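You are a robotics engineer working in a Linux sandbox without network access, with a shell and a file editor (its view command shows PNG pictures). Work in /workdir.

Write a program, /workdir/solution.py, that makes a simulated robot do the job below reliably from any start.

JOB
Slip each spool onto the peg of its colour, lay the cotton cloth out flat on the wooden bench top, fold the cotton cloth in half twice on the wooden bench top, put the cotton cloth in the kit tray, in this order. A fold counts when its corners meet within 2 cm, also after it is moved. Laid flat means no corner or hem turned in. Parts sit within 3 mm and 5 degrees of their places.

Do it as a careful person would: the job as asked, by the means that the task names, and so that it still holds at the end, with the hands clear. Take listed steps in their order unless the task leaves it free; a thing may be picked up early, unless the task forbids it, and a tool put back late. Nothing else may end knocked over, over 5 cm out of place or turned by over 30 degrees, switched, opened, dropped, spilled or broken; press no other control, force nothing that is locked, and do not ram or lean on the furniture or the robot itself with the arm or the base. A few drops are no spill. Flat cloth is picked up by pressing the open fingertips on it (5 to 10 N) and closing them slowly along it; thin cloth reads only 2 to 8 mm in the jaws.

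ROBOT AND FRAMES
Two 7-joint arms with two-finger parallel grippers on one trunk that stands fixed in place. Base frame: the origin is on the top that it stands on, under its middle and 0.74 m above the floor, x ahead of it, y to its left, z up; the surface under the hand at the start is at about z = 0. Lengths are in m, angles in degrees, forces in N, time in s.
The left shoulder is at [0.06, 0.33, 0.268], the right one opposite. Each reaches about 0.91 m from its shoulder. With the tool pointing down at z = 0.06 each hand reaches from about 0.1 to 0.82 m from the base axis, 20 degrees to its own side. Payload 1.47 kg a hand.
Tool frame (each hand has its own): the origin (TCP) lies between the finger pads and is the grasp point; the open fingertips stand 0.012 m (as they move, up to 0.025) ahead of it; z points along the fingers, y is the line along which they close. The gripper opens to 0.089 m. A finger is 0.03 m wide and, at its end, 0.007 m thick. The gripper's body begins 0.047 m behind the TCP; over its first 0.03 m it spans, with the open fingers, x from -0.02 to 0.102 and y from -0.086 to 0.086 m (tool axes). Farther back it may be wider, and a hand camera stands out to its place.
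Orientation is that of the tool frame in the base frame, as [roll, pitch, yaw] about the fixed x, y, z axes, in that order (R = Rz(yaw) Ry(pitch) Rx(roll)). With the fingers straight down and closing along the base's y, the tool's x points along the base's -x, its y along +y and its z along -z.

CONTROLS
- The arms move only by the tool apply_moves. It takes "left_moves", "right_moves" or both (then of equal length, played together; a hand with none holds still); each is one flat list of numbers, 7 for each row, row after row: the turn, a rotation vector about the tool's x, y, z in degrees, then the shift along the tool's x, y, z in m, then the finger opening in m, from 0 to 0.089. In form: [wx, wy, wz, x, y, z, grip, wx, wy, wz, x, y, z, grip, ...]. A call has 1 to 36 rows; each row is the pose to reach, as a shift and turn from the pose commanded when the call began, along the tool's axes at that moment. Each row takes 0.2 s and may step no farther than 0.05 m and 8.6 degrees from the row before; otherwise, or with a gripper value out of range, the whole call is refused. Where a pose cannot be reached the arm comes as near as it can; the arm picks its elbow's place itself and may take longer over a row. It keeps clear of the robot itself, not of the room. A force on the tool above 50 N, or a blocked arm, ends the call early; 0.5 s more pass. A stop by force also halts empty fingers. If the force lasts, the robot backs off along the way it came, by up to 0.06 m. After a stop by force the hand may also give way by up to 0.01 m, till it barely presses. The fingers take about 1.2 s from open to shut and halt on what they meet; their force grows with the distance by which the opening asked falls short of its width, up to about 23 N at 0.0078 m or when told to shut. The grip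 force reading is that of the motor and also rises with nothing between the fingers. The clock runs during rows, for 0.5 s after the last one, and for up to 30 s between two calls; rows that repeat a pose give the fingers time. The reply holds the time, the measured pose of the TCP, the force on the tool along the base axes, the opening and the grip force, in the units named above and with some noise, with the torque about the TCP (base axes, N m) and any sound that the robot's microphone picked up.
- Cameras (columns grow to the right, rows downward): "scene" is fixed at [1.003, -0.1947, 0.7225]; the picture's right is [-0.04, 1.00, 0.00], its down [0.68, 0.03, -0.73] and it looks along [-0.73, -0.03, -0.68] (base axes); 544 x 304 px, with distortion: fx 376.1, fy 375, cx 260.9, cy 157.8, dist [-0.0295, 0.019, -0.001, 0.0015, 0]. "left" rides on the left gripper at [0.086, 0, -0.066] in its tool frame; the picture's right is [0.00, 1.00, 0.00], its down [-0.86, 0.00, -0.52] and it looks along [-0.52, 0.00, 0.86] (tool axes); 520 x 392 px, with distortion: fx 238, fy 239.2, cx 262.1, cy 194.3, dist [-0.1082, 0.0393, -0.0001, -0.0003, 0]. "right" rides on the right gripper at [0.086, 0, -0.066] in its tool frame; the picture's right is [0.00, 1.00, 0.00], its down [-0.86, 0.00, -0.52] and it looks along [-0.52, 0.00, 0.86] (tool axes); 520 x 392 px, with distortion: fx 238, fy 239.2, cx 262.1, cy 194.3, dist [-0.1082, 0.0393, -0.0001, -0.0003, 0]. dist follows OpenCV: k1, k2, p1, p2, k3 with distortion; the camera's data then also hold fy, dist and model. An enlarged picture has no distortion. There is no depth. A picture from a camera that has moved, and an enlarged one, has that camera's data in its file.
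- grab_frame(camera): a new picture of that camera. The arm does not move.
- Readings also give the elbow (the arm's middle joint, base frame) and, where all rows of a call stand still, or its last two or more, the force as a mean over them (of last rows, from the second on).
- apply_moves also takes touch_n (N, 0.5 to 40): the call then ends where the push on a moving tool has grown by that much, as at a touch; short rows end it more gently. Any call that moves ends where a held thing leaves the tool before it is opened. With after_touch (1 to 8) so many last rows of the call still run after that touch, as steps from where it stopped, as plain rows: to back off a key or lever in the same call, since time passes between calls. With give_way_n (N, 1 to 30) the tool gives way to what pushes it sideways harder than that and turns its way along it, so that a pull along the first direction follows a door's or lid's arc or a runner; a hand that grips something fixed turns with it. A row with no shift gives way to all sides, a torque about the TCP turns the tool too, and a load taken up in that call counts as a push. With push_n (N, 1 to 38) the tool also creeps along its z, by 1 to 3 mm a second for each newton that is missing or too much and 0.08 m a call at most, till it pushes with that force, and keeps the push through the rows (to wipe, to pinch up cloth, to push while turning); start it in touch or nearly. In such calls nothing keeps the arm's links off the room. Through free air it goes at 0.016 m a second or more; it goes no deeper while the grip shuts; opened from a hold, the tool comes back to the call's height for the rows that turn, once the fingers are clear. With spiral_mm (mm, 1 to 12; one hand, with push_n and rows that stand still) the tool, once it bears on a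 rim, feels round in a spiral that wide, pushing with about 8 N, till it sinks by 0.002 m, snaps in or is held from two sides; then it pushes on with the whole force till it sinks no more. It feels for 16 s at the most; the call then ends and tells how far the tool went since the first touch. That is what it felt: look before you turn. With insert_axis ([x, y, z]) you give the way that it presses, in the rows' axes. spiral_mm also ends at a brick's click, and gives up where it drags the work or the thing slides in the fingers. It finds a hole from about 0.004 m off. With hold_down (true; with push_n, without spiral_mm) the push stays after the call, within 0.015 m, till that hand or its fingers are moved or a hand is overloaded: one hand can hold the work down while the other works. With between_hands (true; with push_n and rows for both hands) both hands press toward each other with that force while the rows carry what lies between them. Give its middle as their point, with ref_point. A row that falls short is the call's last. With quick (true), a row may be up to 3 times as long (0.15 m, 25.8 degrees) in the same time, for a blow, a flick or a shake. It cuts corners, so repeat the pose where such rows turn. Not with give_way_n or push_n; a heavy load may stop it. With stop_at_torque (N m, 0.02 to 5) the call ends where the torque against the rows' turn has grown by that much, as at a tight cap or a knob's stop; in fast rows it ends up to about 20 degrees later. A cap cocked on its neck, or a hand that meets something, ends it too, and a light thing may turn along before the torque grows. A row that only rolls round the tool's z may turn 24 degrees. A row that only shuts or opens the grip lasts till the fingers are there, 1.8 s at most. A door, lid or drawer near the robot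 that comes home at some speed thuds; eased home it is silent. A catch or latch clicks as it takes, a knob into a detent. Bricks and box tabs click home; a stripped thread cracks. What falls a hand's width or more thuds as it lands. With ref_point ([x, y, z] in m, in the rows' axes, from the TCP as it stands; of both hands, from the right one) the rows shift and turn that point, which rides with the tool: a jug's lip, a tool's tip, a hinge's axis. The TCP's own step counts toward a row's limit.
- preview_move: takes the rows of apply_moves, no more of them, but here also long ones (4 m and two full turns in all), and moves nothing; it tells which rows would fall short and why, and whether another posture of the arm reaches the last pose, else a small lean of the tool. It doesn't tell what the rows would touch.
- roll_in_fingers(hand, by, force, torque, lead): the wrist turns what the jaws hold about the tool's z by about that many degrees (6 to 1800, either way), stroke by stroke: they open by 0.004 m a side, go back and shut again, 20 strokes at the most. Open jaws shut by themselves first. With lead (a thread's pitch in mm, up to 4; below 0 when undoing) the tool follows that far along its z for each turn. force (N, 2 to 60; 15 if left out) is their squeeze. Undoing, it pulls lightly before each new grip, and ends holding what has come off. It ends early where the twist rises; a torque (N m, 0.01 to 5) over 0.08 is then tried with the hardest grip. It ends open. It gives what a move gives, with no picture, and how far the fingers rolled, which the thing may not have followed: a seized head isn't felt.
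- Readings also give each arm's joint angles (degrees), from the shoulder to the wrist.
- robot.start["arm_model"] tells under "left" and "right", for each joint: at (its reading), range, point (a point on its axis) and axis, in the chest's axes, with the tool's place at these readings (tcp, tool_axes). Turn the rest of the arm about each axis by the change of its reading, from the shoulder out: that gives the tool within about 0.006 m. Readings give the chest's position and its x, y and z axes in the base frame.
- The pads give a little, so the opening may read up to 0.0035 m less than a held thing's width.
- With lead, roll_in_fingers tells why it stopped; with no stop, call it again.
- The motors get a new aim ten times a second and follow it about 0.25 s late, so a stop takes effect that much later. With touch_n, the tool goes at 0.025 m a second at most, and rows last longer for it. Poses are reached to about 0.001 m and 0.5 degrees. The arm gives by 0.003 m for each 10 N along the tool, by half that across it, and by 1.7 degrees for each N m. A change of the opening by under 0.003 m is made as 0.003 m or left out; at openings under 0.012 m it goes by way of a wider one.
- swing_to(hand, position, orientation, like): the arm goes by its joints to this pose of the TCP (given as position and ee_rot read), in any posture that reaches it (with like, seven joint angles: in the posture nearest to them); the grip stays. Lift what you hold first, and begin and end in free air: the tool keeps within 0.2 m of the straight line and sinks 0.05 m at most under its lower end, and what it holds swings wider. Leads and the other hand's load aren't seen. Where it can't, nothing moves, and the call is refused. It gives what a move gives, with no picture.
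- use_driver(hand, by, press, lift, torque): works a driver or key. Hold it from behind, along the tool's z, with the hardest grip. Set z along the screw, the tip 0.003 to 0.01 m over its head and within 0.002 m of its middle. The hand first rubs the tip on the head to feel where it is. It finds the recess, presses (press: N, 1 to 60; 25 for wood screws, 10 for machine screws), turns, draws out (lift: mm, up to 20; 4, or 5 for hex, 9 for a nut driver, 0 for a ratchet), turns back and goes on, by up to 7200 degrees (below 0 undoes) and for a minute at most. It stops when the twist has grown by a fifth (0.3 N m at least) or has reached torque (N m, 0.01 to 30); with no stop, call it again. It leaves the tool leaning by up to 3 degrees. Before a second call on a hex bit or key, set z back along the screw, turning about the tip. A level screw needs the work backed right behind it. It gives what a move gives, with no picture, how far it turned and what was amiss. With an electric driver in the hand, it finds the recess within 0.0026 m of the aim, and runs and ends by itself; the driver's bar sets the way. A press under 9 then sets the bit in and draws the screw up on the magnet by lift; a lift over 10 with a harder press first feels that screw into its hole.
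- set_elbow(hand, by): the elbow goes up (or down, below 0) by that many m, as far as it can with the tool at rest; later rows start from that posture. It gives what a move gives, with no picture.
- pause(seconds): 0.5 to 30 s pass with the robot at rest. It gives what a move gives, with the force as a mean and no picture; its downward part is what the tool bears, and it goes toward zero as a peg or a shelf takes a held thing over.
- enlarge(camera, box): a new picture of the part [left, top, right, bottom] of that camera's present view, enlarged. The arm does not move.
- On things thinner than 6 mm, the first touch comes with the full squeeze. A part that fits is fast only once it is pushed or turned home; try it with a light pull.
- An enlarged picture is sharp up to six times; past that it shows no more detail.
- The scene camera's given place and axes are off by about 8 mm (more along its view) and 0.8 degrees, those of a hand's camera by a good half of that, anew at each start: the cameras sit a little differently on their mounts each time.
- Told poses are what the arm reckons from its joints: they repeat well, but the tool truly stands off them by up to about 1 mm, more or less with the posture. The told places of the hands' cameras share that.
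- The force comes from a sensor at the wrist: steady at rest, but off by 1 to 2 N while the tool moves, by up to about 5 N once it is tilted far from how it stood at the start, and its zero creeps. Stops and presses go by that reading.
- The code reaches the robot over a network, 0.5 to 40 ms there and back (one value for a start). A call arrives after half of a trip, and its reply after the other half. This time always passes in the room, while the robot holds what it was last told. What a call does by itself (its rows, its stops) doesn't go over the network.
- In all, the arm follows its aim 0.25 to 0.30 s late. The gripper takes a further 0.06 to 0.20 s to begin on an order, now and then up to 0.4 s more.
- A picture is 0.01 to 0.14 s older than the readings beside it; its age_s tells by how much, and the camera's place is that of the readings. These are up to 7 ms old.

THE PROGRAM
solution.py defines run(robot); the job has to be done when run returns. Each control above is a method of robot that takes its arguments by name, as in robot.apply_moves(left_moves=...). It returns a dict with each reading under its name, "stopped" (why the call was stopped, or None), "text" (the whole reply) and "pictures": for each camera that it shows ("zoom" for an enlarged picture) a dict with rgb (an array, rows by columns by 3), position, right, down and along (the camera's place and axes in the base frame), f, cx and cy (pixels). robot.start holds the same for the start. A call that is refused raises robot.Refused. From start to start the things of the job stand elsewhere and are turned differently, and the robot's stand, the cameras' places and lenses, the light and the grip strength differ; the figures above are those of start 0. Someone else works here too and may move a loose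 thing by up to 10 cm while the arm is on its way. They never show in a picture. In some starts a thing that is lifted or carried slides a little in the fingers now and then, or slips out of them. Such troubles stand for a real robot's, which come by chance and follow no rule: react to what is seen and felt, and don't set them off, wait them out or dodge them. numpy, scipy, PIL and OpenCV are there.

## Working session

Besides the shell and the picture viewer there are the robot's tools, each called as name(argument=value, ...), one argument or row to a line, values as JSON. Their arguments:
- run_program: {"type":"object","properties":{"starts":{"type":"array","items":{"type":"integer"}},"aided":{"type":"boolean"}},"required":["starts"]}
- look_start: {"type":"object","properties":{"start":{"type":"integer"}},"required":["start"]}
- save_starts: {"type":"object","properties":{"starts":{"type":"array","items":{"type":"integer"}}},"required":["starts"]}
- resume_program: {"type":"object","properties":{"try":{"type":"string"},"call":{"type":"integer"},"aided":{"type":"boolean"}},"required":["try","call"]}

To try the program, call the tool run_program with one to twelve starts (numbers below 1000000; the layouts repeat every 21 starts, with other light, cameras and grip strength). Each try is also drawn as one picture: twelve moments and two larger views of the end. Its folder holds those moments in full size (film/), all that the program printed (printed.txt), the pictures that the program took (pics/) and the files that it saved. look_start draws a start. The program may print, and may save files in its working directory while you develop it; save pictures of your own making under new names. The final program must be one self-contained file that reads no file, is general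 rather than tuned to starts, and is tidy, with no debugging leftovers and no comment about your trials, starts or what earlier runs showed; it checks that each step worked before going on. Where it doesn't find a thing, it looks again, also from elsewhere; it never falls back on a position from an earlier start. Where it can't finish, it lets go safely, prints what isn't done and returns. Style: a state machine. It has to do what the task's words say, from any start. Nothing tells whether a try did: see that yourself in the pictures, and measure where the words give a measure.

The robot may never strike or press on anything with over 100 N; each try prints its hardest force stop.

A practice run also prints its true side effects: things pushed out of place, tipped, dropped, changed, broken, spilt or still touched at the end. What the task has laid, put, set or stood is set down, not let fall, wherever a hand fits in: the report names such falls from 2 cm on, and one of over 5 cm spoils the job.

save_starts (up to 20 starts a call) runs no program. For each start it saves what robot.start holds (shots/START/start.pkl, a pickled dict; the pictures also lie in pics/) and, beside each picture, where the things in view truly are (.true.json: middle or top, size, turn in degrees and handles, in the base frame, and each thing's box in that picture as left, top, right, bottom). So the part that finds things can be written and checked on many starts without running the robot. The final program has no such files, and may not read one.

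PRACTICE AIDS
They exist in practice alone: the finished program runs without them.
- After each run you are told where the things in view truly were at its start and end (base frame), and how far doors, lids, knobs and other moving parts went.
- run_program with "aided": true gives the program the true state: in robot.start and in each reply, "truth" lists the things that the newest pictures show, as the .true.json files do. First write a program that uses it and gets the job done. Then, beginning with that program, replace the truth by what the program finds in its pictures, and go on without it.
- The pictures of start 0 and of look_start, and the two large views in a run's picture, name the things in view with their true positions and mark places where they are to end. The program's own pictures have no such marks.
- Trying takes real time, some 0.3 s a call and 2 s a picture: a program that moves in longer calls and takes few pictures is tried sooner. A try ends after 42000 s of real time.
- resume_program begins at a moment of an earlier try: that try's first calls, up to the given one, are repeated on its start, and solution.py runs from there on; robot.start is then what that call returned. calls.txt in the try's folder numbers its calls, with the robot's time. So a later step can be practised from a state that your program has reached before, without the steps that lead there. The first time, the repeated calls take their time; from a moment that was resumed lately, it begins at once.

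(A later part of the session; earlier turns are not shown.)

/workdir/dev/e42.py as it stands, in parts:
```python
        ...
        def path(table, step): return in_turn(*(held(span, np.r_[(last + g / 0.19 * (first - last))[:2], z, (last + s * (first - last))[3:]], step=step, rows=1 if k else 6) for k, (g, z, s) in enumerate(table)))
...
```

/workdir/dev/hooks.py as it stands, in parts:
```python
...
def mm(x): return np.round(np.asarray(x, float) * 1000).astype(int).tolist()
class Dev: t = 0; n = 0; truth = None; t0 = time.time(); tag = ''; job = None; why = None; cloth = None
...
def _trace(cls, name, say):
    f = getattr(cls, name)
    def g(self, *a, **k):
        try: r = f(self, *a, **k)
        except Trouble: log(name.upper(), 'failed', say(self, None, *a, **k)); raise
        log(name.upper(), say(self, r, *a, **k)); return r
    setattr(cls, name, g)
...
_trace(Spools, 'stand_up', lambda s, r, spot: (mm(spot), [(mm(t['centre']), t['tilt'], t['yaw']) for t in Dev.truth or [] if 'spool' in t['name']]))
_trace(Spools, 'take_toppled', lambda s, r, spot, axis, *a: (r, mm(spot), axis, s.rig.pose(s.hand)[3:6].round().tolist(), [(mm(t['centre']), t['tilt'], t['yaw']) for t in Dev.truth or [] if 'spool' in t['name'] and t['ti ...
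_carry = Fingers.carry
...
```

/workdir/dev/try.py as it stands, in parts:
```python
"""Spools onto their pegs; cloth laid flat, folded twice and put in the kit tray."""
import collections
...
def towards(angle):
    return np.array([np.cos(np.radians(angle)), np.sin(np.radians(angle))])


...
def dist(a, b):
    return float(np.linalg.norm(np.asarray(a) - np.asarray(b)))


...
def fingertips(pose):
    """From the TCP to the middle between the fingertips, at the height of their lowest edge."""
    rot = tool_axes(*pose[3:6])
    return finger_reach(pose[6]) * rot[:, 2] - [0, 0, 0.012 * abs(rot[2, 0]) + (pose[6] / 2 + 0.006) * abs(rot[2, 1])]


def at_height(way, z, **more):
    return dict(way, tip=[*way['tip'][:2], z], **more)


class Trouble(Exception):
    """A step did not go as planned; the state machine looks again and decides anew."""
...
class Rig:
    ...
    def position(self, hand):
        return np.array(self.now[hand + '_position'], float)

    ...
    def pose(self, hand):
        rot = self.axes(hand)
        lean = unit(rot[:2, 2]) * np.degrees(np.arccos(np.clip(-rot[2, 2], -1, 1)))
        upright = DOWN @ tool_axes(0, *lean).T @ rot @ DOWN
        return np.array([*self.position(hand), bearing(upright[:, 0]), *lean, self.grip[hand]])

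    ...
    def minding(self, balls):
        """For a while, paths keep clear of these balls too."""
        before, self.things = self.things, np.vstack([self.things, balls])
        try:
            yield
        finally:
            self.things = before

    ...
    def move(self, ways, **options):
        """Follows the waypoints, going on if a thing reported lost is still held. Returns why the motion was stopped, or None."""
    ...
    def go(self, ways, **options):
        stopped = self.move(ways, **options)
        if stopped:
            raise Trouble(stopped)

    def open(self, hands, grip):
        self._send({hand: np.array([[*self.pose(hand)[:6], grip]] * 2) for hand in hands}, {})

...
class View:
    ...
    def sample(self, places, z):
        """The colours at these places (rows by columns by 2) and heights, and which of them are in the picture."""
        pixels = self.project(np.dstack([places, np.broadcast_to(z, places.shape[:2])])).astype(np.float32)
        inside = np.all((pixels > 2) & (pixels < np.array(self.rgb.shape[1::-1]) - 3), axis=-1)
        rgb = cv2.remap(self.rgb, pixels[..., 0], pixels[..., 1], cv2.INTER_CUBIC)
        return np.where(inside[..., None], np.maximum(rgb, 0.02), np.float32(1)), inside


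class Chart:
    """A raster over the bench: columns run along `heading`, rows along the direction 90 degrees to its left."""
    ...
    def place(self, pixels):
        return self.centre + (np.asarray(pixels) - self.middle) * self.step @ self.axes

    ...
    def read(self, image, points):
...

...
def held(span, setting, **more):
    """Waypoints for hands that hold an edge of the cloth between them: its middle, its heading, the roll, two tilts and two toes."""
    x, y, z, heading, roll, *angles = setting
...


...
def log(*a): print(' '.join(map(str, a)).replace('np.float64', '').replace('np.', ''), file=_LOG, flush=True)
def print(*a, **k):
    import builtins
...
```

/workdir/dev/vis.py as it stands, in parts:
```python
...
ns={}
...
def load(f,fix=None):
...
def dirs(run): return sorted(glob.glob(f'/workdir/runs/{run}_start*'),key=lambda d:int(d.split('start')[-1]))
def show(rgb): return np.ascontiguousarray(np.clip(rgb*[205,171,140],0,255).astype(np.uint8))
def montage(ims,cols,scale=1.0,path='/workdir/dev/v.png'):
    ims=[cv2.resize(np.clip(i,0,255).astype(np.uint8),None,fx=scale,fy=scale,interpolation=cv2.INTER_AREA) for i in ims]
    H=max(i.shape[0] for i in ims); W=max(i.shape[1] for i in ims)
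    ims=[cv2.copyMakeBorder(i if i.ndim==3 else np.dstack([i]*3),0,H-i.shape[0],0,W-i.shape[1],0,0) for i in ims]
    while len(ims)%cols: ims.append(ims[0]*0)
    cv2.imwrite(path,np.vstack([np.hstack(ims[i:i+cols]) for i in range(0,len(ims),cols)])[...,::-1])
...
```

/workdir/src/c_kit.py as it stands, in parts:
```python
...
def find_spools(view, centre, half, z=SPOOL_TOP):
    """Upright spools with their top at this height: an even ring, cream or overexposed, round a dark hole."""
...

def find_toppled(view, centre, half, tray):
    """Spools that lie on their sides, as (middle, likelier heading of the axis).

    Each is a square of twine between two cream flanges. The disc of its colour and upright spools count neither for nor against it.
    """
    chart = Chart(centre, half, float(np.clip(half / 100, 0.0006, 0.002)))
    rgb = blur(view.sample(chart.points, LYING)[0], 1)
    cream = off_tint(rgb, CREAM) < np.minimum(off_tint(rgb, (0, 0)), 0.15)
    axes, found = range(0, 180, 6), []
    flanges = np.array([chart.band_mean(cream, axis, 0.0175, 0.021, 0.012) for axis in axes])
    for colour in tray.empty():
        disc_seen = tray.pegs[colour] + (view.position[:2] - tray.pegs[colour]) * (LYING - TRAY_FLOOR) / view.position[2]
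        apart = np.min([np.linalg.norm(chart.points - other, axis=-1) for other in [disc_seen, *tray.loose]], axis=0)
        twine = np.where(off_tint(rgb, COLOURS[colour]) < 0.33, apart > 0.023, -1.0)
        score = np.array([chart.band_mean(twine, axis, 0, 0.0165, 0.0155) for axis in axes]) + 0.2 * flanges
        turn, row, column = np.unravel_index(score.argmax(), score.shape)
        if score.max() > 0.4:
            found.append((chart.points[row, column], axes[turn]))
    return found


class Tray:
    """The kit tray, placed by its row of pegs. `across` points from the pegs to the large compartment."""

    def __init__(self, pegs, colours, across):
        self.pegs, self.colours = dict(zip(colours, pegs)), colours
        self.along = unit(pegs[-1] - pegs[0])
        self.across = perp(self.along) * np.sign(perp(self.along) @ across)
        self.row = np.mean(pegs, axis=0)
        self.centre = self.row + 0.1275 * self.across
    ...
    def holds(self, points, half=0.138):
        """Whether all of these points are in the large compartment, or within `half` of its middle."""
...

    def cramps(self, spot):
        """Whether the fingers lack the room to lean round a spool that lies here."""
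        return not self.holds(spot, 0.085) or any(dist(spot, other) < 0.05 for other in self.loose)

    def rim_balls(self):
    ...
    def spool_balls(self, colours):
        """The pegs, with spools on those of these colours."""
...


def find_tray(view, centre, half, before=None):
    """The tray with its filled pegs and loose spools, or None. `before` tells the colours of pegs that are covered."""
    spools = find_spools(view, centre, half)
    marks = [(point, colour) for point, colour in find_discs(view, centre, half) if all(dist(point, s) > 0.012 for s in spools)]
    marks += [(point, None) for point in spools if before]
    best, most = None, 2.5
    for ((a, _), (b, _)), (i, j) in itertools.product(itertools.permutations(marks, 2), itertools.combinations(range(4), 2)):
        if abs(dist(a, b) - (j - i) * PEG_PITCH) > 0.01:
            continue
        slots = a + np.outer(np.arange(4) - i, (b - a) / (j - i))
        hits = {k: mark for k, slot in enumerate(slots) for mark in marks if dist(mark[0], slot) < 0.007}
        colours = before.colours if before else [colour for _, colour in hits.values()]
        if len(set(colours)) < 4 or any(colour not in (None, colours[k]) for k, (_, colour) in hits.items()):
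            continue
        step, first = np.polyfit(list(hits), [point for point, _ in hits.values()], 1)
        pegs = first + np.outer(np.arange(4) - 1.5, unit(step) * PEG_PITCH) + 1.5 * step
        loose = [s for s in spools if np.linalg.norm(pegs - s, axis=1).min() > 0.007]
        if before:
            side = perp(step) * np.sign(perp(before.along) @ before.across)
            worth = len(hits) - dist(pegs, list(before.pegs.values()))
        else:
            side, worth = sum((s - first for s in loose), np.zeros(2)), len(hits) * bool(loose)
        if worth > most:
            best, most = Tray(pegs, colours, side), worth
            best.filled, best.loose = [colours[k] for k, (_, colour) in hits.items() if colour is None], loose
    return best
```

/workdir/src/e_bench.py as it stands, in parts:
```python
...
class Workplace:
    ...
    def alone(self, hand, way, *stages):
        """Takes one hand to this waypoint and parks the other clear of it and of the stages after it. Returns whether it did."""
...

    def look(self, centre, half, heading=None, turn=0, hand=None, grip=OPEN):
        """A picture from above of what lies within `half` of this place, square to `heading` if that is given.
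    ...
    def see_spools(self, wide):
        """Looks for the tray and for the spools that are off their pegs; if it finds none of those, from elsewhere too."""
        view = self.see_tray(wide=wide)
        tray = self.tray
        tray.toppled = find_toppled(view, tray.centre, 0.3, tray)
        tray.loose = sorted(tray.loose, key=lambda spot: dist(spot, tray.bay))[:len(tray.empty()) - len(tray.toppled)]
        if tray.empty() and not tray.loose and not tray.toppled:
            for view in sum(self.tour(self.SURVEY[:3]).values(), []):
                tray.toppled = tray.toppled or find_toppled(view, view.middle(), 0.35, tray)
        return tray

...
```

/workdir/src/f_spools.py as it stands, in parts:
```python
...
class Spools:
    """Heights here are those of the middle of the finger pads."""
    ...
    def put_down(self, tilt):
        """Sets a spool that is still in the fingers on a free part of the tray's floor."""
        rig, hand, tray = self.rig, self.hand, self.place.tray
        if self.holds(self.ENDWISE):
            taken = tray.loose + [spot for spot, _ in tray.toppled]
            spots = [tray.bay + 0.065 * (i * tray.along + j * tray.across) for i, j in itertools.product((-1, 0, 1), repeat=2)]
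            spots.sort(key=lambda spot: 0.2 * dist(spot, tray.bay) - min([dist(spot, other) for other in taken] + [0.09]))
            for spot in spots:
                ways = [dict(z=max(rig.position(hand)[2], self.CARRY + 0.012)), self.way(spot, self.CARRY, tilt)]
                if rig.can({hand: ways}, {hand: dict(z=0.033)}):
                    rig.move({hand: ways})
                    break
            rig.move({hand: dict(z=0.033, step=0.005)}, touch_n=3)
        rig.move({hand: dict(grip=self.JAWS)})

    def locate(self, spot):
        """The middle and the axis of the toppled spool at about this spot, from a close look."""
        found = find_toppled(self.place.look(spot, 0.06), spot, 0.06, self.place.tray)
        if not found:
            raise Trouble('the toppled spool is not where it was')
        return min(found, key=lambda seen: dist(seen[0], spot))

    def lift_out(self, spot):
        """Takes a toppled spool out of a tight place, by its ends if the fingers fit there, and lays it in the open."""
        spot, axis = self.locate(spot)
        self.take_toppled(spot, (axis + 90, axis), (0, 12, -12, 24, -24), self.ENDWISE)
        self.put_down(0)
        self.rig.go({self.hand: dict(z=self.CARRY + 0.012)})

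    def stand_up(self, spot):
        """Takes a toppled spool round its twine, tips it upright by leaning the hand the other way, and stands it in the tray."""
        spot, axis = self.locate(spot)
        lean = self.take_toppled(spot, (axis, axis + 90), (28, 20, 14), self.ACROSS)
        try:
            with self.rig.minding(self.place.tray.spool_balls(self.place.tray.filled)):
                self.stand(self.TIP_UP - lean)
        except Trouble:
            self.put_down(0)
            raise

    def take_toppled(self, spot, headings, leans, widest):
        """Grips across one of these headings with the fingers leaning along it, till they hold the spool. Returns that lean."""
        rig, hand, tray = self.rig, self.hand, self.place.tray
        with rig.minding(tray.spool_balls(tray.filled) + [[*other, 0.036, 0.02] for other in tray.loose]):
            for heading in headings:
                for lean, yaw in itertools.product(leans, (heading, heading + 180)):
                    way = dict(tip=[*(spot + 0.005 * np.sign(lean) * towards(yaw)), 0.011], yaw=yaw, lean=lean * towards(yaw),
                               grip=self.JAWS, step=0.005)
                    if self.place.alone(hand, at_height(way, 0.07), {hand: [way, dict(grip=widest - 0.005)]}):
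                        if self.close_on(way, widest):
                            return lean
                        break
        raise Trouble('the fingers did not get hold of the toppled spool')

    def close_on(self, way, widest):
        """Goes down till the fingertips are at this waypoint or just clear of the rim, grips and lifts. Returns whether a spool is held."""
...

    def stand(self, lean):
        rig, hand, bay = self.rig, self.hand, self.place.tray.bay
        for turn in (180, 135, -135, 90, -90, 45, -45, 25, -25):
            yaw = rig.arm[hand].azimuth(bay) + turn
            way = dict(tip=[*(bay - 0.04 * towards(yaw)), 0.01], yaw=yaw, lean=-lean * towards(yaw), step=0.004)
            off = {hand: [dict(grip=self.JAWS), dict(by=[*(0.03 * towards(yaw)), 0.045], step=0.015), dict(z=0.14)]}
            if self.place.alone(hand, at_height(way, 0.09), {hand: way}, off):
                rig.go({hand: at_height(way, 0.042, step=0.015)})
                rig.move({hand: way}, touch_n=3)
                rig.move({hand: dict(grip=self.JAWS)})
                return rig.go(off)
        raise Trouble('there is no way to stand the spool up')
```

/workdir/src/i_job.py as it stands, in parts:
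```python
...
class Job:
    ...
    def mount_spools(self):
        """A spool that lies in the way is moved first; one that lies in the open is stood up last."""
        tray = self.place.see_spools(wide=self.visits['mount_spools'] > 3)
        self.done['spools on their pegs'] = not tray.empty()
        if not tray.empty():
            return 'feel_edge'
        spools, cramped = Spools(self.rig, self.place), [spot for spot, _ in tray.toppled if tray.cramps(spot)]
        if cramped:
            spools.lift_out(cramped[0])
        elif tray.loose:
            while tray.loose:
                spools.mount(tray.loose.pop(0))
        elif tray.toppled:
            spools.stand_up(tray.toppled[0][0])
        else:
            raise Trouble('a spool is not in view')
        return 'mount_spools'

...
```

```bash
cd /workdir; for n in 1 2 4 10 12 16 18; do echo "== $n"; grep -v "^  \[\|^TRUE\|^mount_spools\|^STATE\|TEXT" runs/054_start$n/log.txt | cut -c1-230 | awk '!s[substr($0,1,60)]++' | head -24; done
```

```text
== 1
SURVEY front 625 right -469 tray [385, 368] cloth [301, -253] {'left': ([4, 1, 1], [-0.16, 0.22, -0.43]), 'right': ([4, 1, -5], [-0.47, -0.21, -0.18])}
DROPPED on purpose
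TROUBLE test ['mount_spools:2040', 'mount:1240', 'deliver:1258', '_slip2:2293'] rack-1
SLIP_ON (True_, [511.6, 267.5], 0, (0.0407))
TROUBLE stopped in row 3 (left hand): the force on the tool changed by as much as was asked; the commanded pose now lies on the row's line, as far along as the tool got ['mount_spools:2040', 'mount:1237', 'go:353'] lwall-78
TROUBLE stopped in row 2 (left hand): the force on the tool changed by as much as was asked; the commanded pose now lies on the row's line, as far along as the tool got ['mount_spools:2040', 'mount:1237', 'go:353'] lwall-80
TROUBLE stopped in row 4 (left hand): the force on the tool changed by as much as was asked; the commanded pose now lies on the row's line, as far along as the tool got ['mount_spools:2040', 'mount:1237', 'go:353'] lwall-80
TROUBLE stopped in row 5 (left hand): the force on the tool changed by as much as was asked; the commanded pose now lies on the row's line, as far along as the tool got ['mount_spools:2040', 'mount:1237', 'go:353'] lwall-81
Not done: spools on their pegs, cloth laid quite flat, cloth folded twice, cloth in the tray
== 2
SURVEY front 623 right -517 tray [469, 316] cloth [314, -297] {'left': ([-2, -2, -7], [0.37, -0.62, -0.02]), 'right': ([0, -7, -16], [0.35, 0.2, -0.67])}
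DROPPED on purpose
TROUBLE test ['mount_spools:2040', 'mount:1240', 'deliver:1258', '_slip2:2293'] lwall-10
SLIP_ON (True_, [417.6, 195.2], 0, (0.04))
SLIP_ON (True_, [357.2, 200.5], 0, (0.0401))
TROUBLE the spool does not go onto its peg ['mount_spools:2040', 'mount:1240', 'deliver:1260'] lwall-18
Not done: spools on their pegs, cloth laid quite flat, cloth folded twice, cloth in the tray
== 4
SURVEY front 623 right -519 tray [413, 339] cloth [260, -292] {'left': ([3, -2, -10], [-0.02, -0.15, 0.31]), 'right': ([6, 2, -6], [0.27, 0.07, -0.22])}
SLIP_ON (True_, [547.6, 343.7], 0, (0.04))
DROPPED on purpose
TROUBLE test ['mount_spools:2040', 'mount:1240', 'deliver:1258', '_slip2:2293'] lwall-84
SLIP_ON (True_, [560.5, 400.8], 0, (0.041))
TAKE_TOPPLED failed (None, [549, 301], (132, 42), [177.0, 17.0, -1.0], [([554, 306, 36], 69, 47.0)])
LIFT_OUT failed ([553, 302], [([560, 400, 27], 0, 91.0), ([547, 343, 27], 0, 85.0), ([554, 306, 36], 69, 47.0), ([533, 244, 27], 0, 64.0)])
TROUBLE the fingers did not get hold of the toppled spool ['mount_spools:2037', 'g:2236', 'lift_out:1299', 'g:2236', 'take_toppled:1326'] rack51
LIFT_OUT failed ([554, 302], [([560, 400, 27], 0, 91.0), ([547, 343, 27], 0, 85.0), ([554, 306, 36], 69, 47.0), ([533, 244, 27], 0, 64.0)])
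TAKE_TOPPLED failed (None, [549, 300], (132, 42), [177.0, 17.0, -1.0], [([554, 306, 36], 69, 47.0)])
LIFT_OUT failed ([553, 303], [([560, 400, 27], 0, 91.0), ([547, 343, 27], 0, 85.0), ([554, 306, 36], 69, 47.0), ([533, 244, 27], 0, 64.0)])
LIFT_OUT failed ([554, 301], [([560, 400, 27], 0, 91.0), ([547, 343, 27], 0, 85.0), ([554, 306, 36], 69, 47.0), ([533, 244, 27], 0, 64.0)])
Not done: spools on their pegs, cloth laid quite flat, cloth folded twice, cloth in the tray
== 10
SURVEY front 623 right -569 tray [383, 261] cloth [221, -362] {'left': ([-2, 1, 3], [-0.05, -0.14, -0.44]), 'right': ([11, 4, -12], [-0.13, 0.42, 0.17])}
SLIP_ON (True_, [362.7, 130.0], 0, (0.0406))
DROPPED on purpose
TROUBLE test ['mount_spools:2040', 'mount:1240', 'deliver:1258', '_slip2:2293'] lwall-89
TROUBLE the tray is not in view ['mount_spools:2031', 'see_spools:1160', 'see_tray:1156'] lsway-22
SLIP_ON (False_, [306.0, 149.0], 0, (0.0727))
Not done: spools on their pegs, cloth laid quite flat, cloth folded twice, cloth in the tray
== 12
SURVEY front 619 right -515 tray [360, 290] cloth [313, -339] {'left': ([-5, 0, -3], [0.15, 0.11, 0.75]), 'right': ([-5, -3, 3], [0.46, 0.04, -0.04])}
DROPPED on purpose
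TROUBLE test ['mount_spools:2040', 'mount:1240', 'deliver:1258', '_slip2:2293'] lwall-10
LIFT_OUT failed ([246, 438], [([453, 334, 27], 0, -102.0), ([212, 269, 27], 0, -127.0), ([417, 208, 27], 0, -102.0), ([254, 433, 40], 76, -25.0)])
TROUBLE the toppled spool is not where it was ['mount_spools:2037', 'g:2236', 'lift_out:1298', 'locate:1293'] lwall-5
LIFT_OUT failed ([250, 437], [([453, 334, 27], 0, -102.0), ([212, 269, 27], 0, -127.0), ([417, 208, 27], 0, -102.0), ([254, 433, 40], 76, -25.0)])
LIFT_OUT failed ([250, 438], [([453, 334, 27], 0, -102.0), ([212, 269, 27], 0, -127.0), ([417, 208, 27], 0, -102.0), ([254, 433, 40], 76, -25.0)])
LIFT_OUT failed ([249, 437], [([453, 334, 27], 0, -102.0), ([212, 269, 27], 0, -127.0), ([417, 208, 27], 0, -102.0), ([254, 433, 40], 76, -25.0)])
LIFT_OUT failed ([249, 438], [([453, 334, 27], 0, -102.0), ([212, 269, 27], 0, -127.0), ([417, 208, 27], 0, -102.0), ([254, 433, 40], 76, -25.0)])
Not done: spools on their pegs, cloth laid quite flat, cloth folded twice, cloth in the tray
== 16
SURVEY front 621 right -519 tray [415, 344] cloth [279, -349] {'left': ([0, 0, 4], [0.13, 0.08, 0.1]), 'right': ([-1, 1, 4], [0.17, -0.2, 0.57])}
DROPPED on purpose
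TROUBLE test ['mount_spools:2040', 'mount:1240', 'deliver:1258', '_slip2:2293'] lwall-1
TAKE_TOPPLED (0, [308, 384], (168, 78), [78.0, 0.0, -0.0], [([309, 387, 75], 90, -12.0)])
LIFT_OUT ([309, 388], [([521, 401, 27], 0, -101.0), ([404, 413, 23], 90, 104.0), ([482, 274, 27], 0, -102.0), ([387, 319, 27], 0, -102.0)])
SPOOLS [([521, 401, 27], 0), ([404, 413, 23], 90), ([482, 274, 27], 0), ([387, 319, 27], 0)] filled [] pegs [[326, 471], [306, 414], [286, 357], [267, 301]]
TROUBLE stopped in row 6 (left hand): the held thing left the tool; the commanded pose is now the measured one ['mount_spools:2040', 'mount:1240', 'deliver:1253', 'go:353'] lwall-83
TAKE_TOPPLED failed (None, [281, 374], (102, 12), [102.0, -2.0, 12.0], [([402, 413, 23], 90, 104.0), ([288, 378, 30], 64, 146.0)])
LIFT_OUT failed ([288, 377], [([519, 401, 27], 0, -101.0), ([402, 413, 23], 90, 104.0), ([288, 378, 30], 64, 146.0), ([357, 352, 27], 0, -99.0)])
TROUBLE the fingers did not get hold of the toppled spool ['mount_spools:2037', 'g:2236', 'lift_out:1299', 'g:2236', 'take_toppled:1326'] rack51
TAKE_TOPPLED failed (None, [279, 376], (108, 18), [108.0, -3.0, 11.0], [([400, 413, 23], 90, 104.0), ([286, 377, 30], 65, 150.0)])
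LIFT_OUT failed ([287, 379], [([517, 401, 27], 0, -101.0), ([400, 413, 23], 90, 104.0), ([286, 377, 30], 65, 150.0), ([355, 351, 27], 0, -99.0)])
TAKE_TOPPLED failed (None, [278, 374], (114, 24), [114.0, -5.0, 11.0], [([398, 412, 23], 90, 104.0), ([283, 377, 30], 65, 153.0)])
LIFT_OUT failed ([286, 379], [([516, 401, 27], 0, -101.0), ([398, 412, 23], 90, 104.0), ([283, 377, 30], 65, 153.0), ([354, 351, 27], 0, -98.0)])
TAKE_TOPPLED failed (None, [276, 374], (120, 30), [120.0, -12.0, 21.0], [([395, 412, 23], 90, 104.0), ([280, 379, 29], 67, 155.0)])
LIFT_OUT failed ([282, 378], [([513, 401, 27], 0, -101.0), ([395, 412, 23], 90, 104.0), ([280, 379, 29], 67, 155.0), ([351, 350, 27], 0, -98.0)])
TAKE_TOPPLED failed (None, [278, 379], (132, 42), [-167.0, -8.0, -2.0], [([395, 412, 23], 90, 104.0), ([280, 379, 29], 67, 155.0)])
LIFT_OUT failed ([279, 380], [([513, 401, 27], 0, -101.0), ([395, 412, 23], 90, 104.0), ([280, 379, 29], 67, 155.0), ([351, 350, 27], 0, -98.0)])
LIFT_OUT failed ([280, 380], [([513, 401, 27], 0, -101.0), ([395, 412, 23], 90, 104.0), ([280, 379, 29], 67, 155.0), ([351, 350, 27], 0, -98.0)])
TAKE_TOPPLED failed (None, [279, 379], (132, 42), [-167.0, -8.0, -2.0], [([395, 412, 23], 90, 104.0), ([280, 379, 29], 67, 155.0)])
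LIFT_OUT failed ([280, 381], [([513, 401, 27], 0, -101.0), ([395, 412, 23], 90, 104.0), ([280, 379, 29], 67, 155.0), ([351, 350, 27], 0, -98.0)])
TAKE_TOPPLED failed (None, [274, 375], (132, 42), [-167.0, -8.0, -2.0], [([395, 412, 23], 90, 104.0), ([280, 379, 29], 67, 155.0)])
LIFT_OUT failed ([280, 379], [([513, 401, 27], 0, -101.0), ([395, 412, 23], 90, 104.0), ([280, 379, 29], 67, 155.0), ([351, 350, 27], 0, -98.0)])
TAKE_TOPPLED failed (None, [275, 376], (132, 42), [-167.0, -9.0, -2.0], [([395, 412, 23], 90, 104.0), ([280, 379, 29], 67, 155.0)])
== 18
SURVEY front 623 right -519 tray [451, 316] cloth [317, -342] {'left': ([2, 4, 2], [0.41, -0.05, 0.17]), 'right': ([-8, -3, 11], [0.23, 0.39, -0.06])}
DROPPED on purpose
TROUBLE test ['mount_spools:2040', 'mount:1240', 'deliver:1258', '_slip2:2293'] lwall-23
TAKE_TOPPLED (0, [576, 377], (180, 90), [90.0, 0.0, -0.0], [([576, 377, 72], 90, -180.0)])
LIFT_OUT ([575, 380], [([365, 255, 27], 0, 91.0), ([490, 250, 23], 90, -101.0), ([373, 385, 27], 0, 91.0), ([474, 361, 27], 0, 91.0)])
SPOOLS [([365, 255, 27], 0), ([490, 250, 23], 90), ([373, 385, 27], 0), ([474, 361, 27], 0)] filled [] pegs [[582, 228], [581, 288], [580, 348], [580, 408]]
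SLIP_ON (True_, [580.8, 406.6], 0, (0.0402))
TAKE_TOPPLED failed (None, [606, 281], (252, 162), [175.0, 17.0, -1.0], [([490, 250, 23], 90, -101.0), ([607, 281, 40], 83, 69.0)])
LIFT_OUT failed ([612, 280], [([581, 408, 27], 0, 113.0), ([490, 250, 23], 90, -101.0), ([607, 281, 40], 83, 69.0), ([571, 245, 27], 0, 76.0)])
TROUBLE the fingers did not get hold of the toppled spool ['mount_spools:2037', 'g:2236', 'lift_out:1299', 'g:2236', 'take_toppled:1326'] rack51
TAKE_TOPPLED failed (None, [605, 281], (252, 162), [174.0, 17.0, -2.0], [([490, 250, 23], 90, -101.0), ([607, 281, 40], 83, 69.0)])
LIFT_OUT failed ([612, 278], [([581, 408, 27], 0, 113.0), ([490, 250, 23], 90, -101.0), ([607, 281, 40], 83, 69.0), ([571, 245, 27], 0, 76.0)])
LIFT_OUT failed ([611, 279], [([581, 408, 27], 0, 113.0), ([490, 250, 23], 90, -101.0), ([607, 281, 40], 83, 69.0), ([571, 245, 27], 0, 76.0)])
TAKE_TOPPLED failed (None, [605, 281], (252, 162), [175.0, 17.0, -2.0], [([490, 250, 23], 90, -101.0), ([607, 281, 40], 83, 69.0)])
LIFT_OUT failed ([612, 281], [([581, 408, 27], 0, 113.0), ([490, 250, 23], 90, -101.0), ([607, 281, 40], 83, 69.0), ([571, 245, 27], 0, 76.0)])
TAKE_TOPPLED failed (None, [606, 281], (252, 162), [174.0, 17.0, -2.0], [([490, 250, 23], 90, -101.0), ([607, 281, 40], 83, 69.0)])
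LIFT_OUT failed ([613, 279], [([581, 408, 27], 0, 113.0), ([490, 250, 23], 90, -101.0), ([607, 281, 40], 83, 69.0), ([571, 245, 27], 0, 76.0)])
TAKE_TOPPLED failed (None, [605, 280], (252, 162), [175.0, 16.0, -1.0], [([490, 250, 23], 90, -101.0), ([607, 281, 40], 83, 69.0)])
LIFT_OUT failed ([612, 279], [([581, 408, 27], 0, 113.0), ([490, 250, 23], 90, -101.0), ([607, 281, 40], 83, 69.0), ([571, 245, 27], 0, 76.0)])
LIFT_OUT failed ([611, 278], [([581, 408, 27], 0, 113.0), ([490, 250, 23], 90, -101.0), ([607, 281, 40], 83, 69.0), ([571, 245, 27], 0, 76.0)])
TAKE_TOPPLED failed (None, [606, 280], (252, 162), [175.0, 17.0, -2.0], [([490, 250, 23], 90, -101.0), ([607, 281, 40], 83, 69.0)])
Not done: spools on their pegs, cloth laid quite flat, cloth folded twice, cloth in the tray
```

```bash
cd /workdir/dev; python3 - <<'E'
import sys; sys.path.insert(0,'/workdir/dev')
from vis import *
ims=[]
for n in (1,2,4,10,12,16,18):
    d=f'/workdir/runs/054_start{n}'
    fs=sorted(glob.glob(d+'/k*_mount_spools_left.pkl'))
    for f in fs[::-1]:
        v=load(f)
        if v.position[2]>0.4: break
    c=[t for t in v.truth if t['name']=='kit tray' and 'centre' in t][0]['centre']
    ch=Chart(c,0.24,0.001); im=show(v.sample(ch.points,0.026)[0])[::-1].copy(); cv2.putText(im,f'{n} {f[-26:-22]}',(5,20),0,0.7,(255,0,0),2); ims.append(im)
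    print(n,[(t['centre'],t['tilt']) for t in v.truth if 'spool' in t['name']])
montage(ims,4,0.85)
E
```

```text
1 [([0.505, 0.43, 0.041], 25), ([0.53, 0.403, 0.027], 0), ([0.59, 0.33, 0.021], 180), ([0.51, 0.266, 0.027], 0)]
2 [([0.505, 0.196, 0.027], 0), ([0.43, 0.322, 0.327], 12), ([0.417, 0.196, 0.027], 0), ([0.357, 0.201, 0.027], 180)]
4 [([0.56, 0.4, 0.027], 0), ([0.547, 0.343, 0.027], 0), ([0.554, 0.306, 0.036], 69), ([0.533, 0.244, 0.027], 0)]
10 [([0.391, 0.128, 0.027], 0), ([0.351, 0.131, 0.027], 0), ([0.318, 0.14, 0.023], 90), ([0.264, 0.163, 0.023], 90)]
12 [([0.453, 0.334, 0.027], 0), ([0.212, 0.269, 0.027], 0), ([0.417, 0.208, 0.027], 0), ([0.254, 0.433, 0.04], 76)]
16 [([0.513, 0.401, 0.027], 0), ([0.395, 0.412, 0.023], 90), ([0.28, 0.379, 0.029], 67), ([0.351, 0.35, 0.027], 0)]
18 [([0.581, 0.408, 0.027], 0), ([0.49, 0.25, 0.023], 90), ([0.607, 0.281, 0.04], 83), ([0.571, 0.245, 0.027], 0)]
```

View /workdir/dev/v.png

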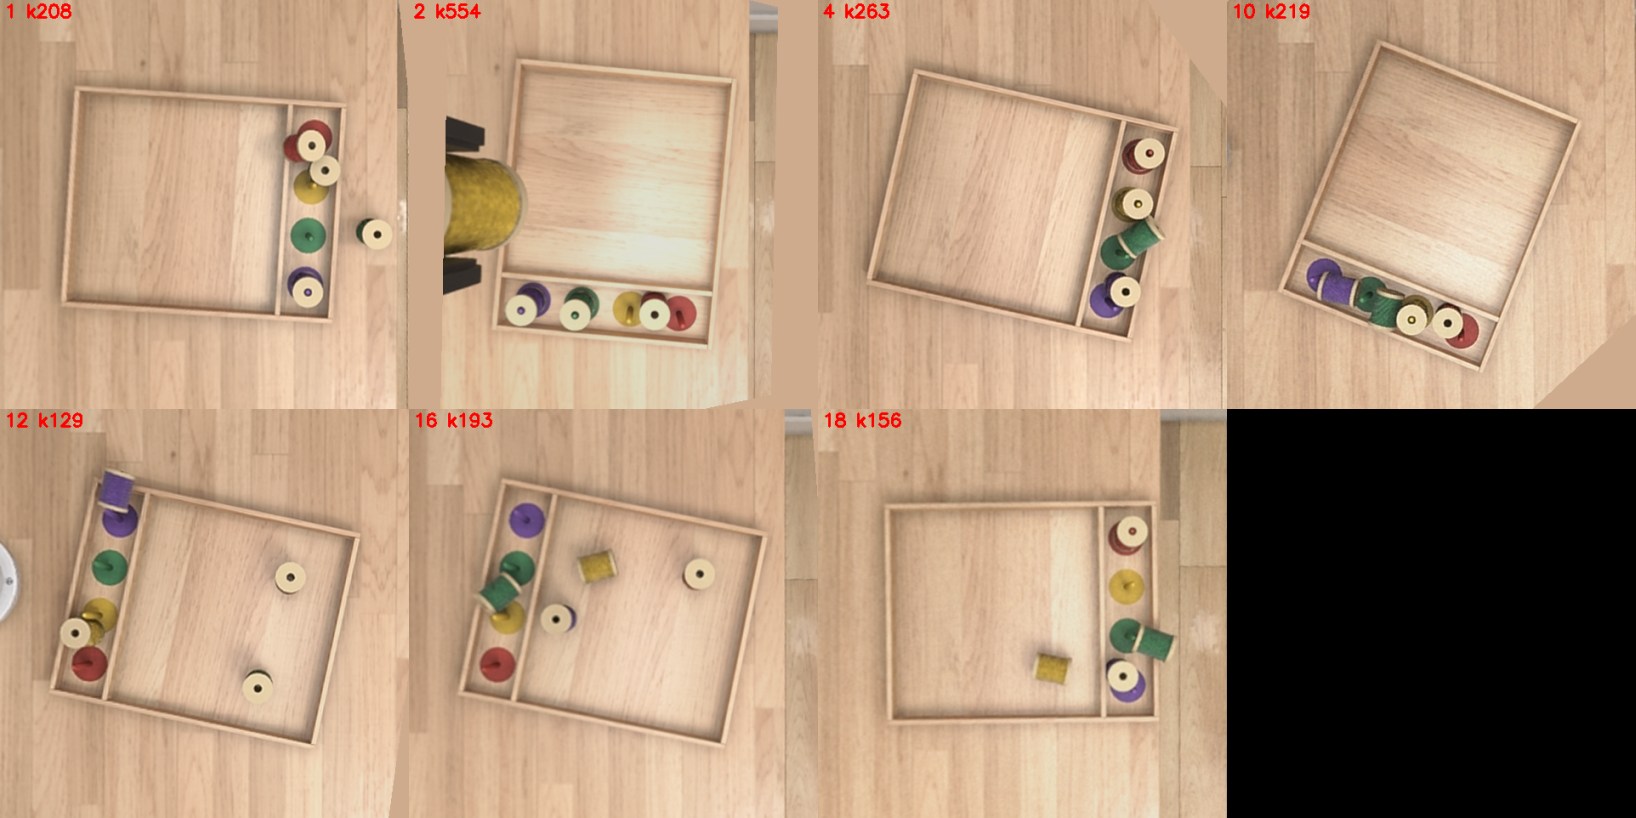

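```bash
cd /workdir; python3 - <<'E'
import glob,re
tot=0; ev=[]
for d in sorted(glob.glob('/workdir/runs/0[3-5]*_start*')):
    try: L=open(d+'/log.txt').read().split('\n')
    except: continue
    if '054_' in d and int(d.split('start')[-1])<21: continue
    st=None; n=0; seen=False
    for i,l in enumerate(L):
        if l.startswith('STATE'): st=l.split()[1]; seen|=st=='mount_spools'
        if st=='mount_spools' and l.startswith('TROUBLE') and 'test' not in l:
            prev=[x for x in L[max(0,i-4):i] if 'left the tool' in x]
            if n<3: ev.append((d[-12:],l[8:40],prev and re.search(r'p=\[[^\]]*\]',prev[0]).group(0))); n+=1
    tot+=seen
print(tot); 
for e in ev: print(e)
E
grep -n "STOP" runs/054_start16/log.txt | cut -c1-260 | head -20; grep -n -B12 "above\|50 N" runs/054_start16/log.txt | cut -c1-220 | head -50
```

```text
145
('/035_start39', 'stopped in row 6 (left hand): th', 'p=[0.5806, 0.2292, 0.1151]')
('/035_start62', 'stopped in row 6 (left hand): th', 'p=[0.5674, 0.4356, 0.1168]')
('/036_start43', 'stopped in row 6 (left hand): th', 'p=[0.5053, 0.277, 0.1155]')
('/036_start44', "no spool in the fingers ['mount_", 'p=[0.4159, 0.1942, 0.0744]')
('/036_start54', 'stopped in row 6 (left hand): th', 'p=[0.3243, 0.2774, 0.1152]')
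('/037_start70', "no place to look from ['mount_sp", [])
('/037_start70', "no place to look from ['mount_sp", [])
('/037_start70', "no place to look from ['mount_sp", [])
('/040_start62', 'stopped in row 5 (left hand): th', 'p=[0.4572, 0.4621, 0.1167]')
('043_start131', 'stopped in row 6 (left hand): th', 'p=[0.3425, 0.3925, 0.1163]')
('043_start137', 'stopped in row 8 (left hand): th', 'p=[0.3927, 0.5062, 0.1161]')
('044_start143', 'stopped in row 7 (left hand): th', 'p=[0.4818, 0.2532, 0.1157]')
('052_start181', 'stopped in row 7 (left hand): th', 'p=[0.4406, 0.2347, 0.1157]')
('053_start143', 'stopped in row 1 (left hand): th', 'p=[0.4822, 0.2534, 0.1152]')
('053_start143', 'stopped in row 6 (left hand): th', 'p=[0.4815, 0.1928, 0.1165]')
('053_start143', 'the spool does not go onto its p', [])
('054_start175', 'stopped in row 5 (left hand): th', 'p=[0.3563, 0.2195, 0.1156]')
34:  [37] t=51.3 l p=[0.308, 0.3838, 0.0382] o=[78, 0, 0] F=[0.1, 0.0, 1.2] w=0.0558 gf=0.3 j=[-10, -17, -3, 172, -1, 25, -114] touch_n=4 STOP stopped in row 12 (left hand): the force on the tool changed by as much as was asked; the commanded pose now l
40:  [42] t=66.8 l p=[0.4062, 0.4156, 0.0474] o=[-166, 0, 0] F=[-0.7, -0.1, 1.2] w=0.0331 gf=28.1 j=[-29, 0, 16, 152, 0, 28, 0] touch_n=3 STOP stopped in row 16 (left hand): the force on the tool changed by as much as was asked; the commanded pose now l
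53:  [54] t=81.4 l p=[0.3353, 0.4256, 0.1153] o=[-160, 0, 0] F=[-0.1, 0.1, 0.3] w=0.0 gf=11.4 j=[-13, -26, -7, 162, -4, 44, 3]  STOP stopped in row 6 (left hand): the held thing left the tool; the commanded pose is now the measured one
67:  [66] t=96.8 l p=[0.3562, 0.3718, 0.1153] o=[-169, 0, 0] F=[0.0, 0.2, 0.2] w=0.0 gf=14.5 j=[-8, -24, -1, 160, 0, 43, 3]  STOP stopped in row 6 (left hand): the held thing left the tool; the commanded pose is now the measured one
97:  [92] t=133.4 l p=[0.282, 0.375, 0.0605] o=[102, -2, 12] F=[0.3, 0.2, 1.5] w=0.0558 gf=0.1 j=[-2, -29, -2, 175, -22, 37, -64] touch_n=4 STOP stopped in row 9 (left hand): the force on the tool changed by as much as was asked; the commanded pose now li
114:  [105] t=152.9 l p=[0.2797, 0.3771, 0.0606] o=[108, -4, 11] F=[0.6, 0.0, 2.2] w=0.0566 gf=0.9 j=[-3, -29, -2, 175, -20, 39, -60] touch_n=4 STOP stopped in row 9 (left hand): the force on the tool changed by as much as was asked; the commanded pose now li
116:  [107] t=156.0 l p=[0.2827, 0.3754, 0.0809] o=[108, -3, 11] F=[-1.7, -2.6, 9.8] w=0.0004 gf=21.2 j=[-2, -34, -2, 174, -18, 44, -62]  STOP stopped in row 1 (left hand): the force on the tool passed its limit at 73 N (the readings are from after the 
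130:  [117] t=172.2 l p=[0.2783, 0.3745, 0.0609] o=[114, -5, 11] F=[0.4, 0.1, 1.8] w=0.0566 gf=0.4 j=[1, -28, -7, 174, -22, 40, -52] touch_n=4 STOP stopped in row 9 (left hand): the force on the tool changed by as much as was asked; the commanded pose now li
146:  [129] t=191.8 l p=[0.2779, 0.3692, 0.0616] o=[120, -12, 21] F=[0.6, 0.1, 1.8] w=0.0566 gf=0.1 j=[2, -19, 4, 167, -24, 49, -35] touch_n=4 STOP stopped in row 9 (left hand): the force on the tool changed by as much as was asked; the commanded pose now li
148:  [131] t=195.0 l p=[0.2813, 0.3651, 0.0781] o=[120, -11, 21] F=[-1.1, -3.6, 8.7] w=0.0 gf=22.4 j=[3, -23, 4, 166, -22, 52, -37]  STOP stopped in row 1 (left hand): the force on the tool passed its limit at 50 N (the readings are from after the 
136-TROUBLE the fingers did not get hold of the toppled spool ['mount_spools:2037', 'g:2236', 'lift_out:1299', 'g:2236', 'take_toppled:1326'] rack51
137-TRUE trouble call 120 [[223, -485, 4], [303, -405, 5], [370, -404, 27], [203, -293, 1]] open 0.26 top 0.078 spread [113, 202]
138-mount_spools: the fingers did not get hold of the toppled spool
139-  [121] t=178.7 l p=[0.2784, 0.3748, 0.1292] o=[114, -17, 11] F=[0.1, -0.3, 0.5] w=0.0558 gf=0.1 j=[5, -28, -6, 159, -15, 67, -58]  
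140-STATE mount_spools t 178.7 real 236
141-  [122] t=179.5 l p=[0.2775, 0.3749, 0.1601] o=[114, -21, 11] F=[0.2, 0.0, 0.6] w=0.0558 gf=0.1 j=[6, -28, -6, 153, -14, 76, -59]  
142-  [123] t=181.4 l swing p=[0.3869, 0.3543, 0.447] o=[-175, 13, 1] F=[-0.1, 0.3, 0.2] w=0.0558 gf=0.1 j=[-4, -35, 0, 116, 0, 87, 0]  
143-  [124] t=182.8 l p=[0.3869, 0.3547, 0.447] o=[-176, 12, 1] F=[-0.1, 0.3, 0.2] w=0.0889 gf=0.1 j=[-4, -35, 0, 115, 0, 87, 0]  
144-  [126] t=186.4 l swing p=[0.3054, 0.3832, 0.1985] o=[-168, -8, -2] F=[0.0, 0.0, 0.2] w=0.0889 gf=0.1 j=[-12, -36, 0, 152, 0, 72, 0]  
145-  [128] t=189.5 l p=[0.2782, 0.3704, 0.095] o=[120, -12, 21] F=[-0.1, 0.0, 0.8] w=0.0566 gf=0.0 j=[3, -26, 4, 165, -21, 57, -40]  
146-  [129] t=191.8 l p=[0.2779, 0.3692, 0.0616] o=[120, -12, 21] F=[0.6, 0.1, 1.8] w=0.0566 gf=0.1 j=[2, -19, 4, 167, -24, 49, -35] touch_n=4 STOP stopped in row 9 (left hand): the force on the tool changed by as much a
147-  [130] t=192.6 l p=[0.2774, 0.3693, 0.0638] o=[120, -12, 21] F=[0.1, -0.1, 0.7] w=0.0566 gf=0.1 j=[2, -19, 4, 167, -24, 50, -36]  
148:  [131] t=195.0 l p=[0.2813, 0.3651, 0.0781] o=[120, -11, 21] F=[-1.1, -3.6, 8.7] w=0.0 gf=22.4 j=[3, -23, 4, 166, -22, 52, -37]  STOP stopped in row 1 (left hand): the force on the tool passed its limit at 50 N (the
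```

```bash
cd /workdir; python3 - <<'E'
p='/workdir/src/c_kit.py'; s=open(p).read()
s=s.replace('''    def cramps(self, spot):
        """Whether the fingers lack the room to lean round a spool that lies here."""
        return not self.holds(spot, 0.085) or any(dist(spot, other) < 0.05 for other in self.loose)
''','''    def cramped(self):
        """Where spools are off their pegs without room for the fingers all round."""
        spots = self.loose + self.toppled
        return [spot for spot in spots if not self.holds(spot, 0.085) or sum(dist(spot, other) < 0.05 for other in spots) > 1]
''')
s=s.replace("    best, most = None, 2.5\n","    best, most = None, 1.97 if before else 2.5\n")
s=s.replace("if score.max() > 0.4:","if score.max() > 0.3:")
open(p,'w').write(s)

p='/workdir/src/e_bench.py'; s=open(p).read()
s=s.replace("tray.toppled = find_toppled(view, tray.centre, 0.3, tray)","tray.toppled = [spot for spot, _ in find_toppled(view, tray.centre, 0.3, tray)]")
s=s.replace("tray.toppled or find_toppled(view, view.middle(), 0.35, tray)","tray.toppled or [spot for spot, _ in find_toppled(view, view.middle(), 0.35, tray)]")
open(p,'w').write(s)

p='/workdir/src/f_spools.py'; s=open(p).read()
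s=s.replace("            taken = tray.loose + [spot for spot, _ in tray.toppled]\n","")
s=s.replace("for other in taken]","for other in tray.loose + tray.toppled]")
old=s[s.index("    def locate(self"):s.index("    def stand(self")]
new='''    def locate(self, spot):
        """From a close look, the middle of the spool at about this spot and the headings across which it can be gripped."""
        view = self.place.look(spot, 0.06)
        found = [(middle, (axis, axis + 90)) for middle, axis in find_toppled(view, spot, 0.06, self.place.tray)]
        found += [(middle, range(0, 180, 20)) for middle in find_spools(view, spot, 0.06)]
        middle, headings = min(found, key=lambda seen: dist(seen[0], spot), default=(None, None))
        if not found or dist(middle, spot) > 0.025:
            raise Trouble('the spool is not where it was')
        return middle, headings

    def lift_out(self, spot):
        """Takes a spool out of a tight place, a toppled one by its ends if the fingers fit there, and sets it down in the open."""
        spot, headings = self.locate(spot)
        self.take(spot, headings[::-1], (0, 12, -12, 24, -24), self.ENDWISE)
        self.put_down(0)
        self.rig.go({self.hand: dict(z=self.CARRY + 0.012)})

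    def stand_up(self, spot):
        """Takes a toppled spool round its twine, tips it upright by leaning the hand the other way, and stands it in the tray."""
        lean = self.take(*self.locate(spot), (28, 20, 14), self.ACROSS)
        try:
            with self.rig.minding(self.place.tray.spool_balls(self.place.tray.filled)):
                self.stand(self.TIP_UP - lean)
        except Trouble:
            self.put_down(0)
            raise

    def take(self, spot, headings, leans, widest):
        """Grips across each of these headings in turn, the fingers leaning along it, till they hold the spool. Returns that lean."""
        rig, hand, tray = self.rig, self.hand, self.place.tray
        others = [[*other, 0.034, 0.019] for other in tray.loose + tray.toppled if dist(other, spot) > 0.025]
        with rig.minding(tray.spool_balls(tray.filled) + others):
            for heading in headings:
                for lean, yaw in itertools.product(leans, (heading, heading + 180)):
                    way = dict(tip=[*(spot + 0.005 * np.sign(lean) * towards(yaw)), 0.011], yaw=yaw, lean=lean * towards(yaw),
                               grip=self.JAWS, step=0.005)
                    if self.place.alone(hand, at_height(way, 0.07), {hand: [way, dict(grip=widest - 0.005)]}):
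                        if self.close_on(way, widest):
                            return lean
                        break
        raise Trouble('the fingers did not get hold of the spool')

    def close_on(self, way, widest):
        """Goes down to this waypoint or onto the rim and grips, unless a finger lands on something higher. Returns whether a spool is held."""
        rig, hand = self.rig, self.hand
        if rig.move({hand: way}, touch_n=4):
            rig.move({hand: dict(by=[0, 0, 0.004])})
        if rig.position(hand)[2] + fingertips(rig.pose(hand))[2] < 0.033:
            rig.move({hand: dict(grip=0.0)})
        rig.move({hand: [dict(grip=0.0 if self.holds(widest) else self.JAWS), dict(z=0.1, step=0.02)]})
        return self.holds(widest)

'''
s=s.replace(old,new); open(p,'w').write(s)

p='/workdir/src/i_job.py'; s=open(p).read()
s=s.replace('''"""A spool that lies in the way is moved first; one that lies in the open is stood up last."""''','''"""A spool in a tight place is moved first; one that lies toppled in the open is stood up last."""''')
s=s.replace("spools, cramped = Spools(self.rig, self.place), [spot for spot, _ in tray.toppled if tray.cramps(spot)]","spools, cramped = Spools(self.rig, self.place), tray.cramped()")
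s=s.replace("spools.lift_out(cramped[0])","spools.lift_out(cramped[self.visits['mount_spools'] % len(cramped)])")
s=s.replace("spools.stand_up(tray.toppled[0][0])","spools.stand_up(tray.toppled[0])")
open(p,'w').write(s)
p='/workdir/dev/hooks.py'; s=open(p).read()
s=s.replace("_trace(Spools, 'take_toppled'","_trace(Spools, 'take'").replace("(r, mm(spot), axis,","(r, mm(spot), axis, Dev.why,")
open(p,'w').write(s)
E
cat > /tmp/top_w.py <<'E'
import sys; sys.path.insert(0,'/workdir/dev')
from vis import *
src=open('/workdir/src/c_kit.py').read(); src=src[src.index('def find_toppled'):src.index('class Tray')].replace('> 0.3:','> 0.1:').replace('axes[turn]))','axes[turn],round(float(score.max()),2)))')
exec(src,ns); ft=ns['find_toppled']; ims=[]
for n in (12,4,16,18,10,1):
    d=f'/workdir/runs/054_start{n}'; fs=sorted(glob.glob(d+'/k*_mount_spools_left.pkl')); v=load(fs[0]); t=find_tray(v,v.middle(),0.3)
    for f in fs[-2:]:
        v=load(f); t2=find_tray(v,t.centre,0.35,t) if v.position[2]>0.35 else None; t=t2 or t
        print(n,f[-26:-22],v.position.round(2),bool(t2),t.filled,np.round(t.loose,3).tolist(),ft(v,t.centre,0.3,t),[(x['centre'],x['tilt']) for x in v.truth if 'spool' in x['name'] and 10<x['tilt']<170])
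        if v.position[2]<0.35: ims.append(v.picture['rgb'])
montage(ims,3,0.8)
mx=[]
for run in ('049','051','052'):
  for d in dirs(run):
    fs=sorted(glob.glob(d+'/k*_mount_spools_*.pkl'))
    if fs:
        v=load(fs[0]); t=find_tray(v,v.middle(),0.3); mx.append(round(max(np.abs((s-t.bay)@np.array([t.along,t.across]).T).max() for s in t.loose),3))
print(max(mx),min(mx))
E
python3 /tmp/top_w.py
```

```text
12 k129 [0.43 0.28 0.53] True [] [[0.453, 0.333], [0.416, 0.208], [0.211, 0.27]] [(array([0.25 , 0.437]), 72, 0.93)] [([0.254, 0.433, 0.04], 76)]
12 k131 [0.35 0.49 0.25] False [] [[0.453, 0.333], [0.416, 0.208], [0.211, 0.27]] [(array([0.242, 0.417]), 78, 0.25)] [([0.254, 0.433, 0.04], 76)]
4 k263 [0.41 0.34 0.54] True ['yellow', 'red'] [[0.532, 0.242]] [(array([0.553, 0.302]), 36, 0.83)] [([0.554, 0.306, 0.036], 69)]
4 k266 [0.55 0.3  0.26] False ['yellow', 'red'] [[0.532, 0.242]] [(array([0.549, 0.302]), 42, 0.63)] [([0.554, 0.306, 0.036], 69)]
16 k193 [0.45 0.36 0.53] True [] [[0.512, 0.4], [0.35, 0.349]] [(array([0.279, 0.38 ]), 42, 0.89), (array([0.393, 0.412]), 18, 0.67)] [([0.395, 0.412, 0.023], 90), ([0.28, 0.379, 0.029], 67)]
16 k195 [0.4  0.41 0.25] False [] [[0.512, 0.4], [0.35, 0.349]] [(array([0.275, 0.376]), 42, 0.98)] [([0.395, 0.412, 0.023], 90), ([0.28, 0.379, 0.029], 67)]
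18 k156 [0.49 0.32 0.53] True ['red'] [[0.57, 0.245]] [(array([0.611, 0.279]), 162, 0.86), (array([0.491, 0.251]), 174, 0.7)] [([0.49, 0.25, 0.023], 90), ([0.607, 0.281, 0.04], 83)]
18 k158 [0.61 0.28 0.25] False ['red'] [[0.57, 0.245]] [(array([0.605, 0.281]), 162, 0.61)] [([0.49, 0.25, 0.023], 90), ([0.607, 0.281, 0.04], 83)]
10 k216 [0.38 0.26 0.53] False [] [[0.473, 0.309], [0.354, 0.364], [0.414, 0.224], [0.329, 0.267]] [(array([0.261, 0.161]), 162, 0.29), (array([0.315, 0.133]), 72, 0.59)] [([0.318, 0.14, 0.023], 90), ([0.264, 0.163, 0.023], 90)]
10 k219 [0.4  0.23 0.53] False [] [[0.473, 0.309], [0.354, 0.364], [0.414, 0.224], [0.329, 0.267]] [(array([0.261, 0.161]), 162, 0.19), (array([0.315, 0.135]), 72, 0.47)] [([0.318, 0.14, 0.023], 90), ([0.264, 0.163, 0.023], 90)]
1 k208 [0.47 0.37 0.53] True ['purple'] [[0.587, 0.33], [0.514, 0.43], [0.529, 0.402]] [] [([0.505, 0.43, 0.041], 25)]
1 k210 [0.6  0.45 0.21] False ['purple'] [[0.587, 0.33], [0.514, 0.43], [0.529, 0.402]] [] [([0.505, 0.43, 0.041], 25)]
0.071 0.069
```

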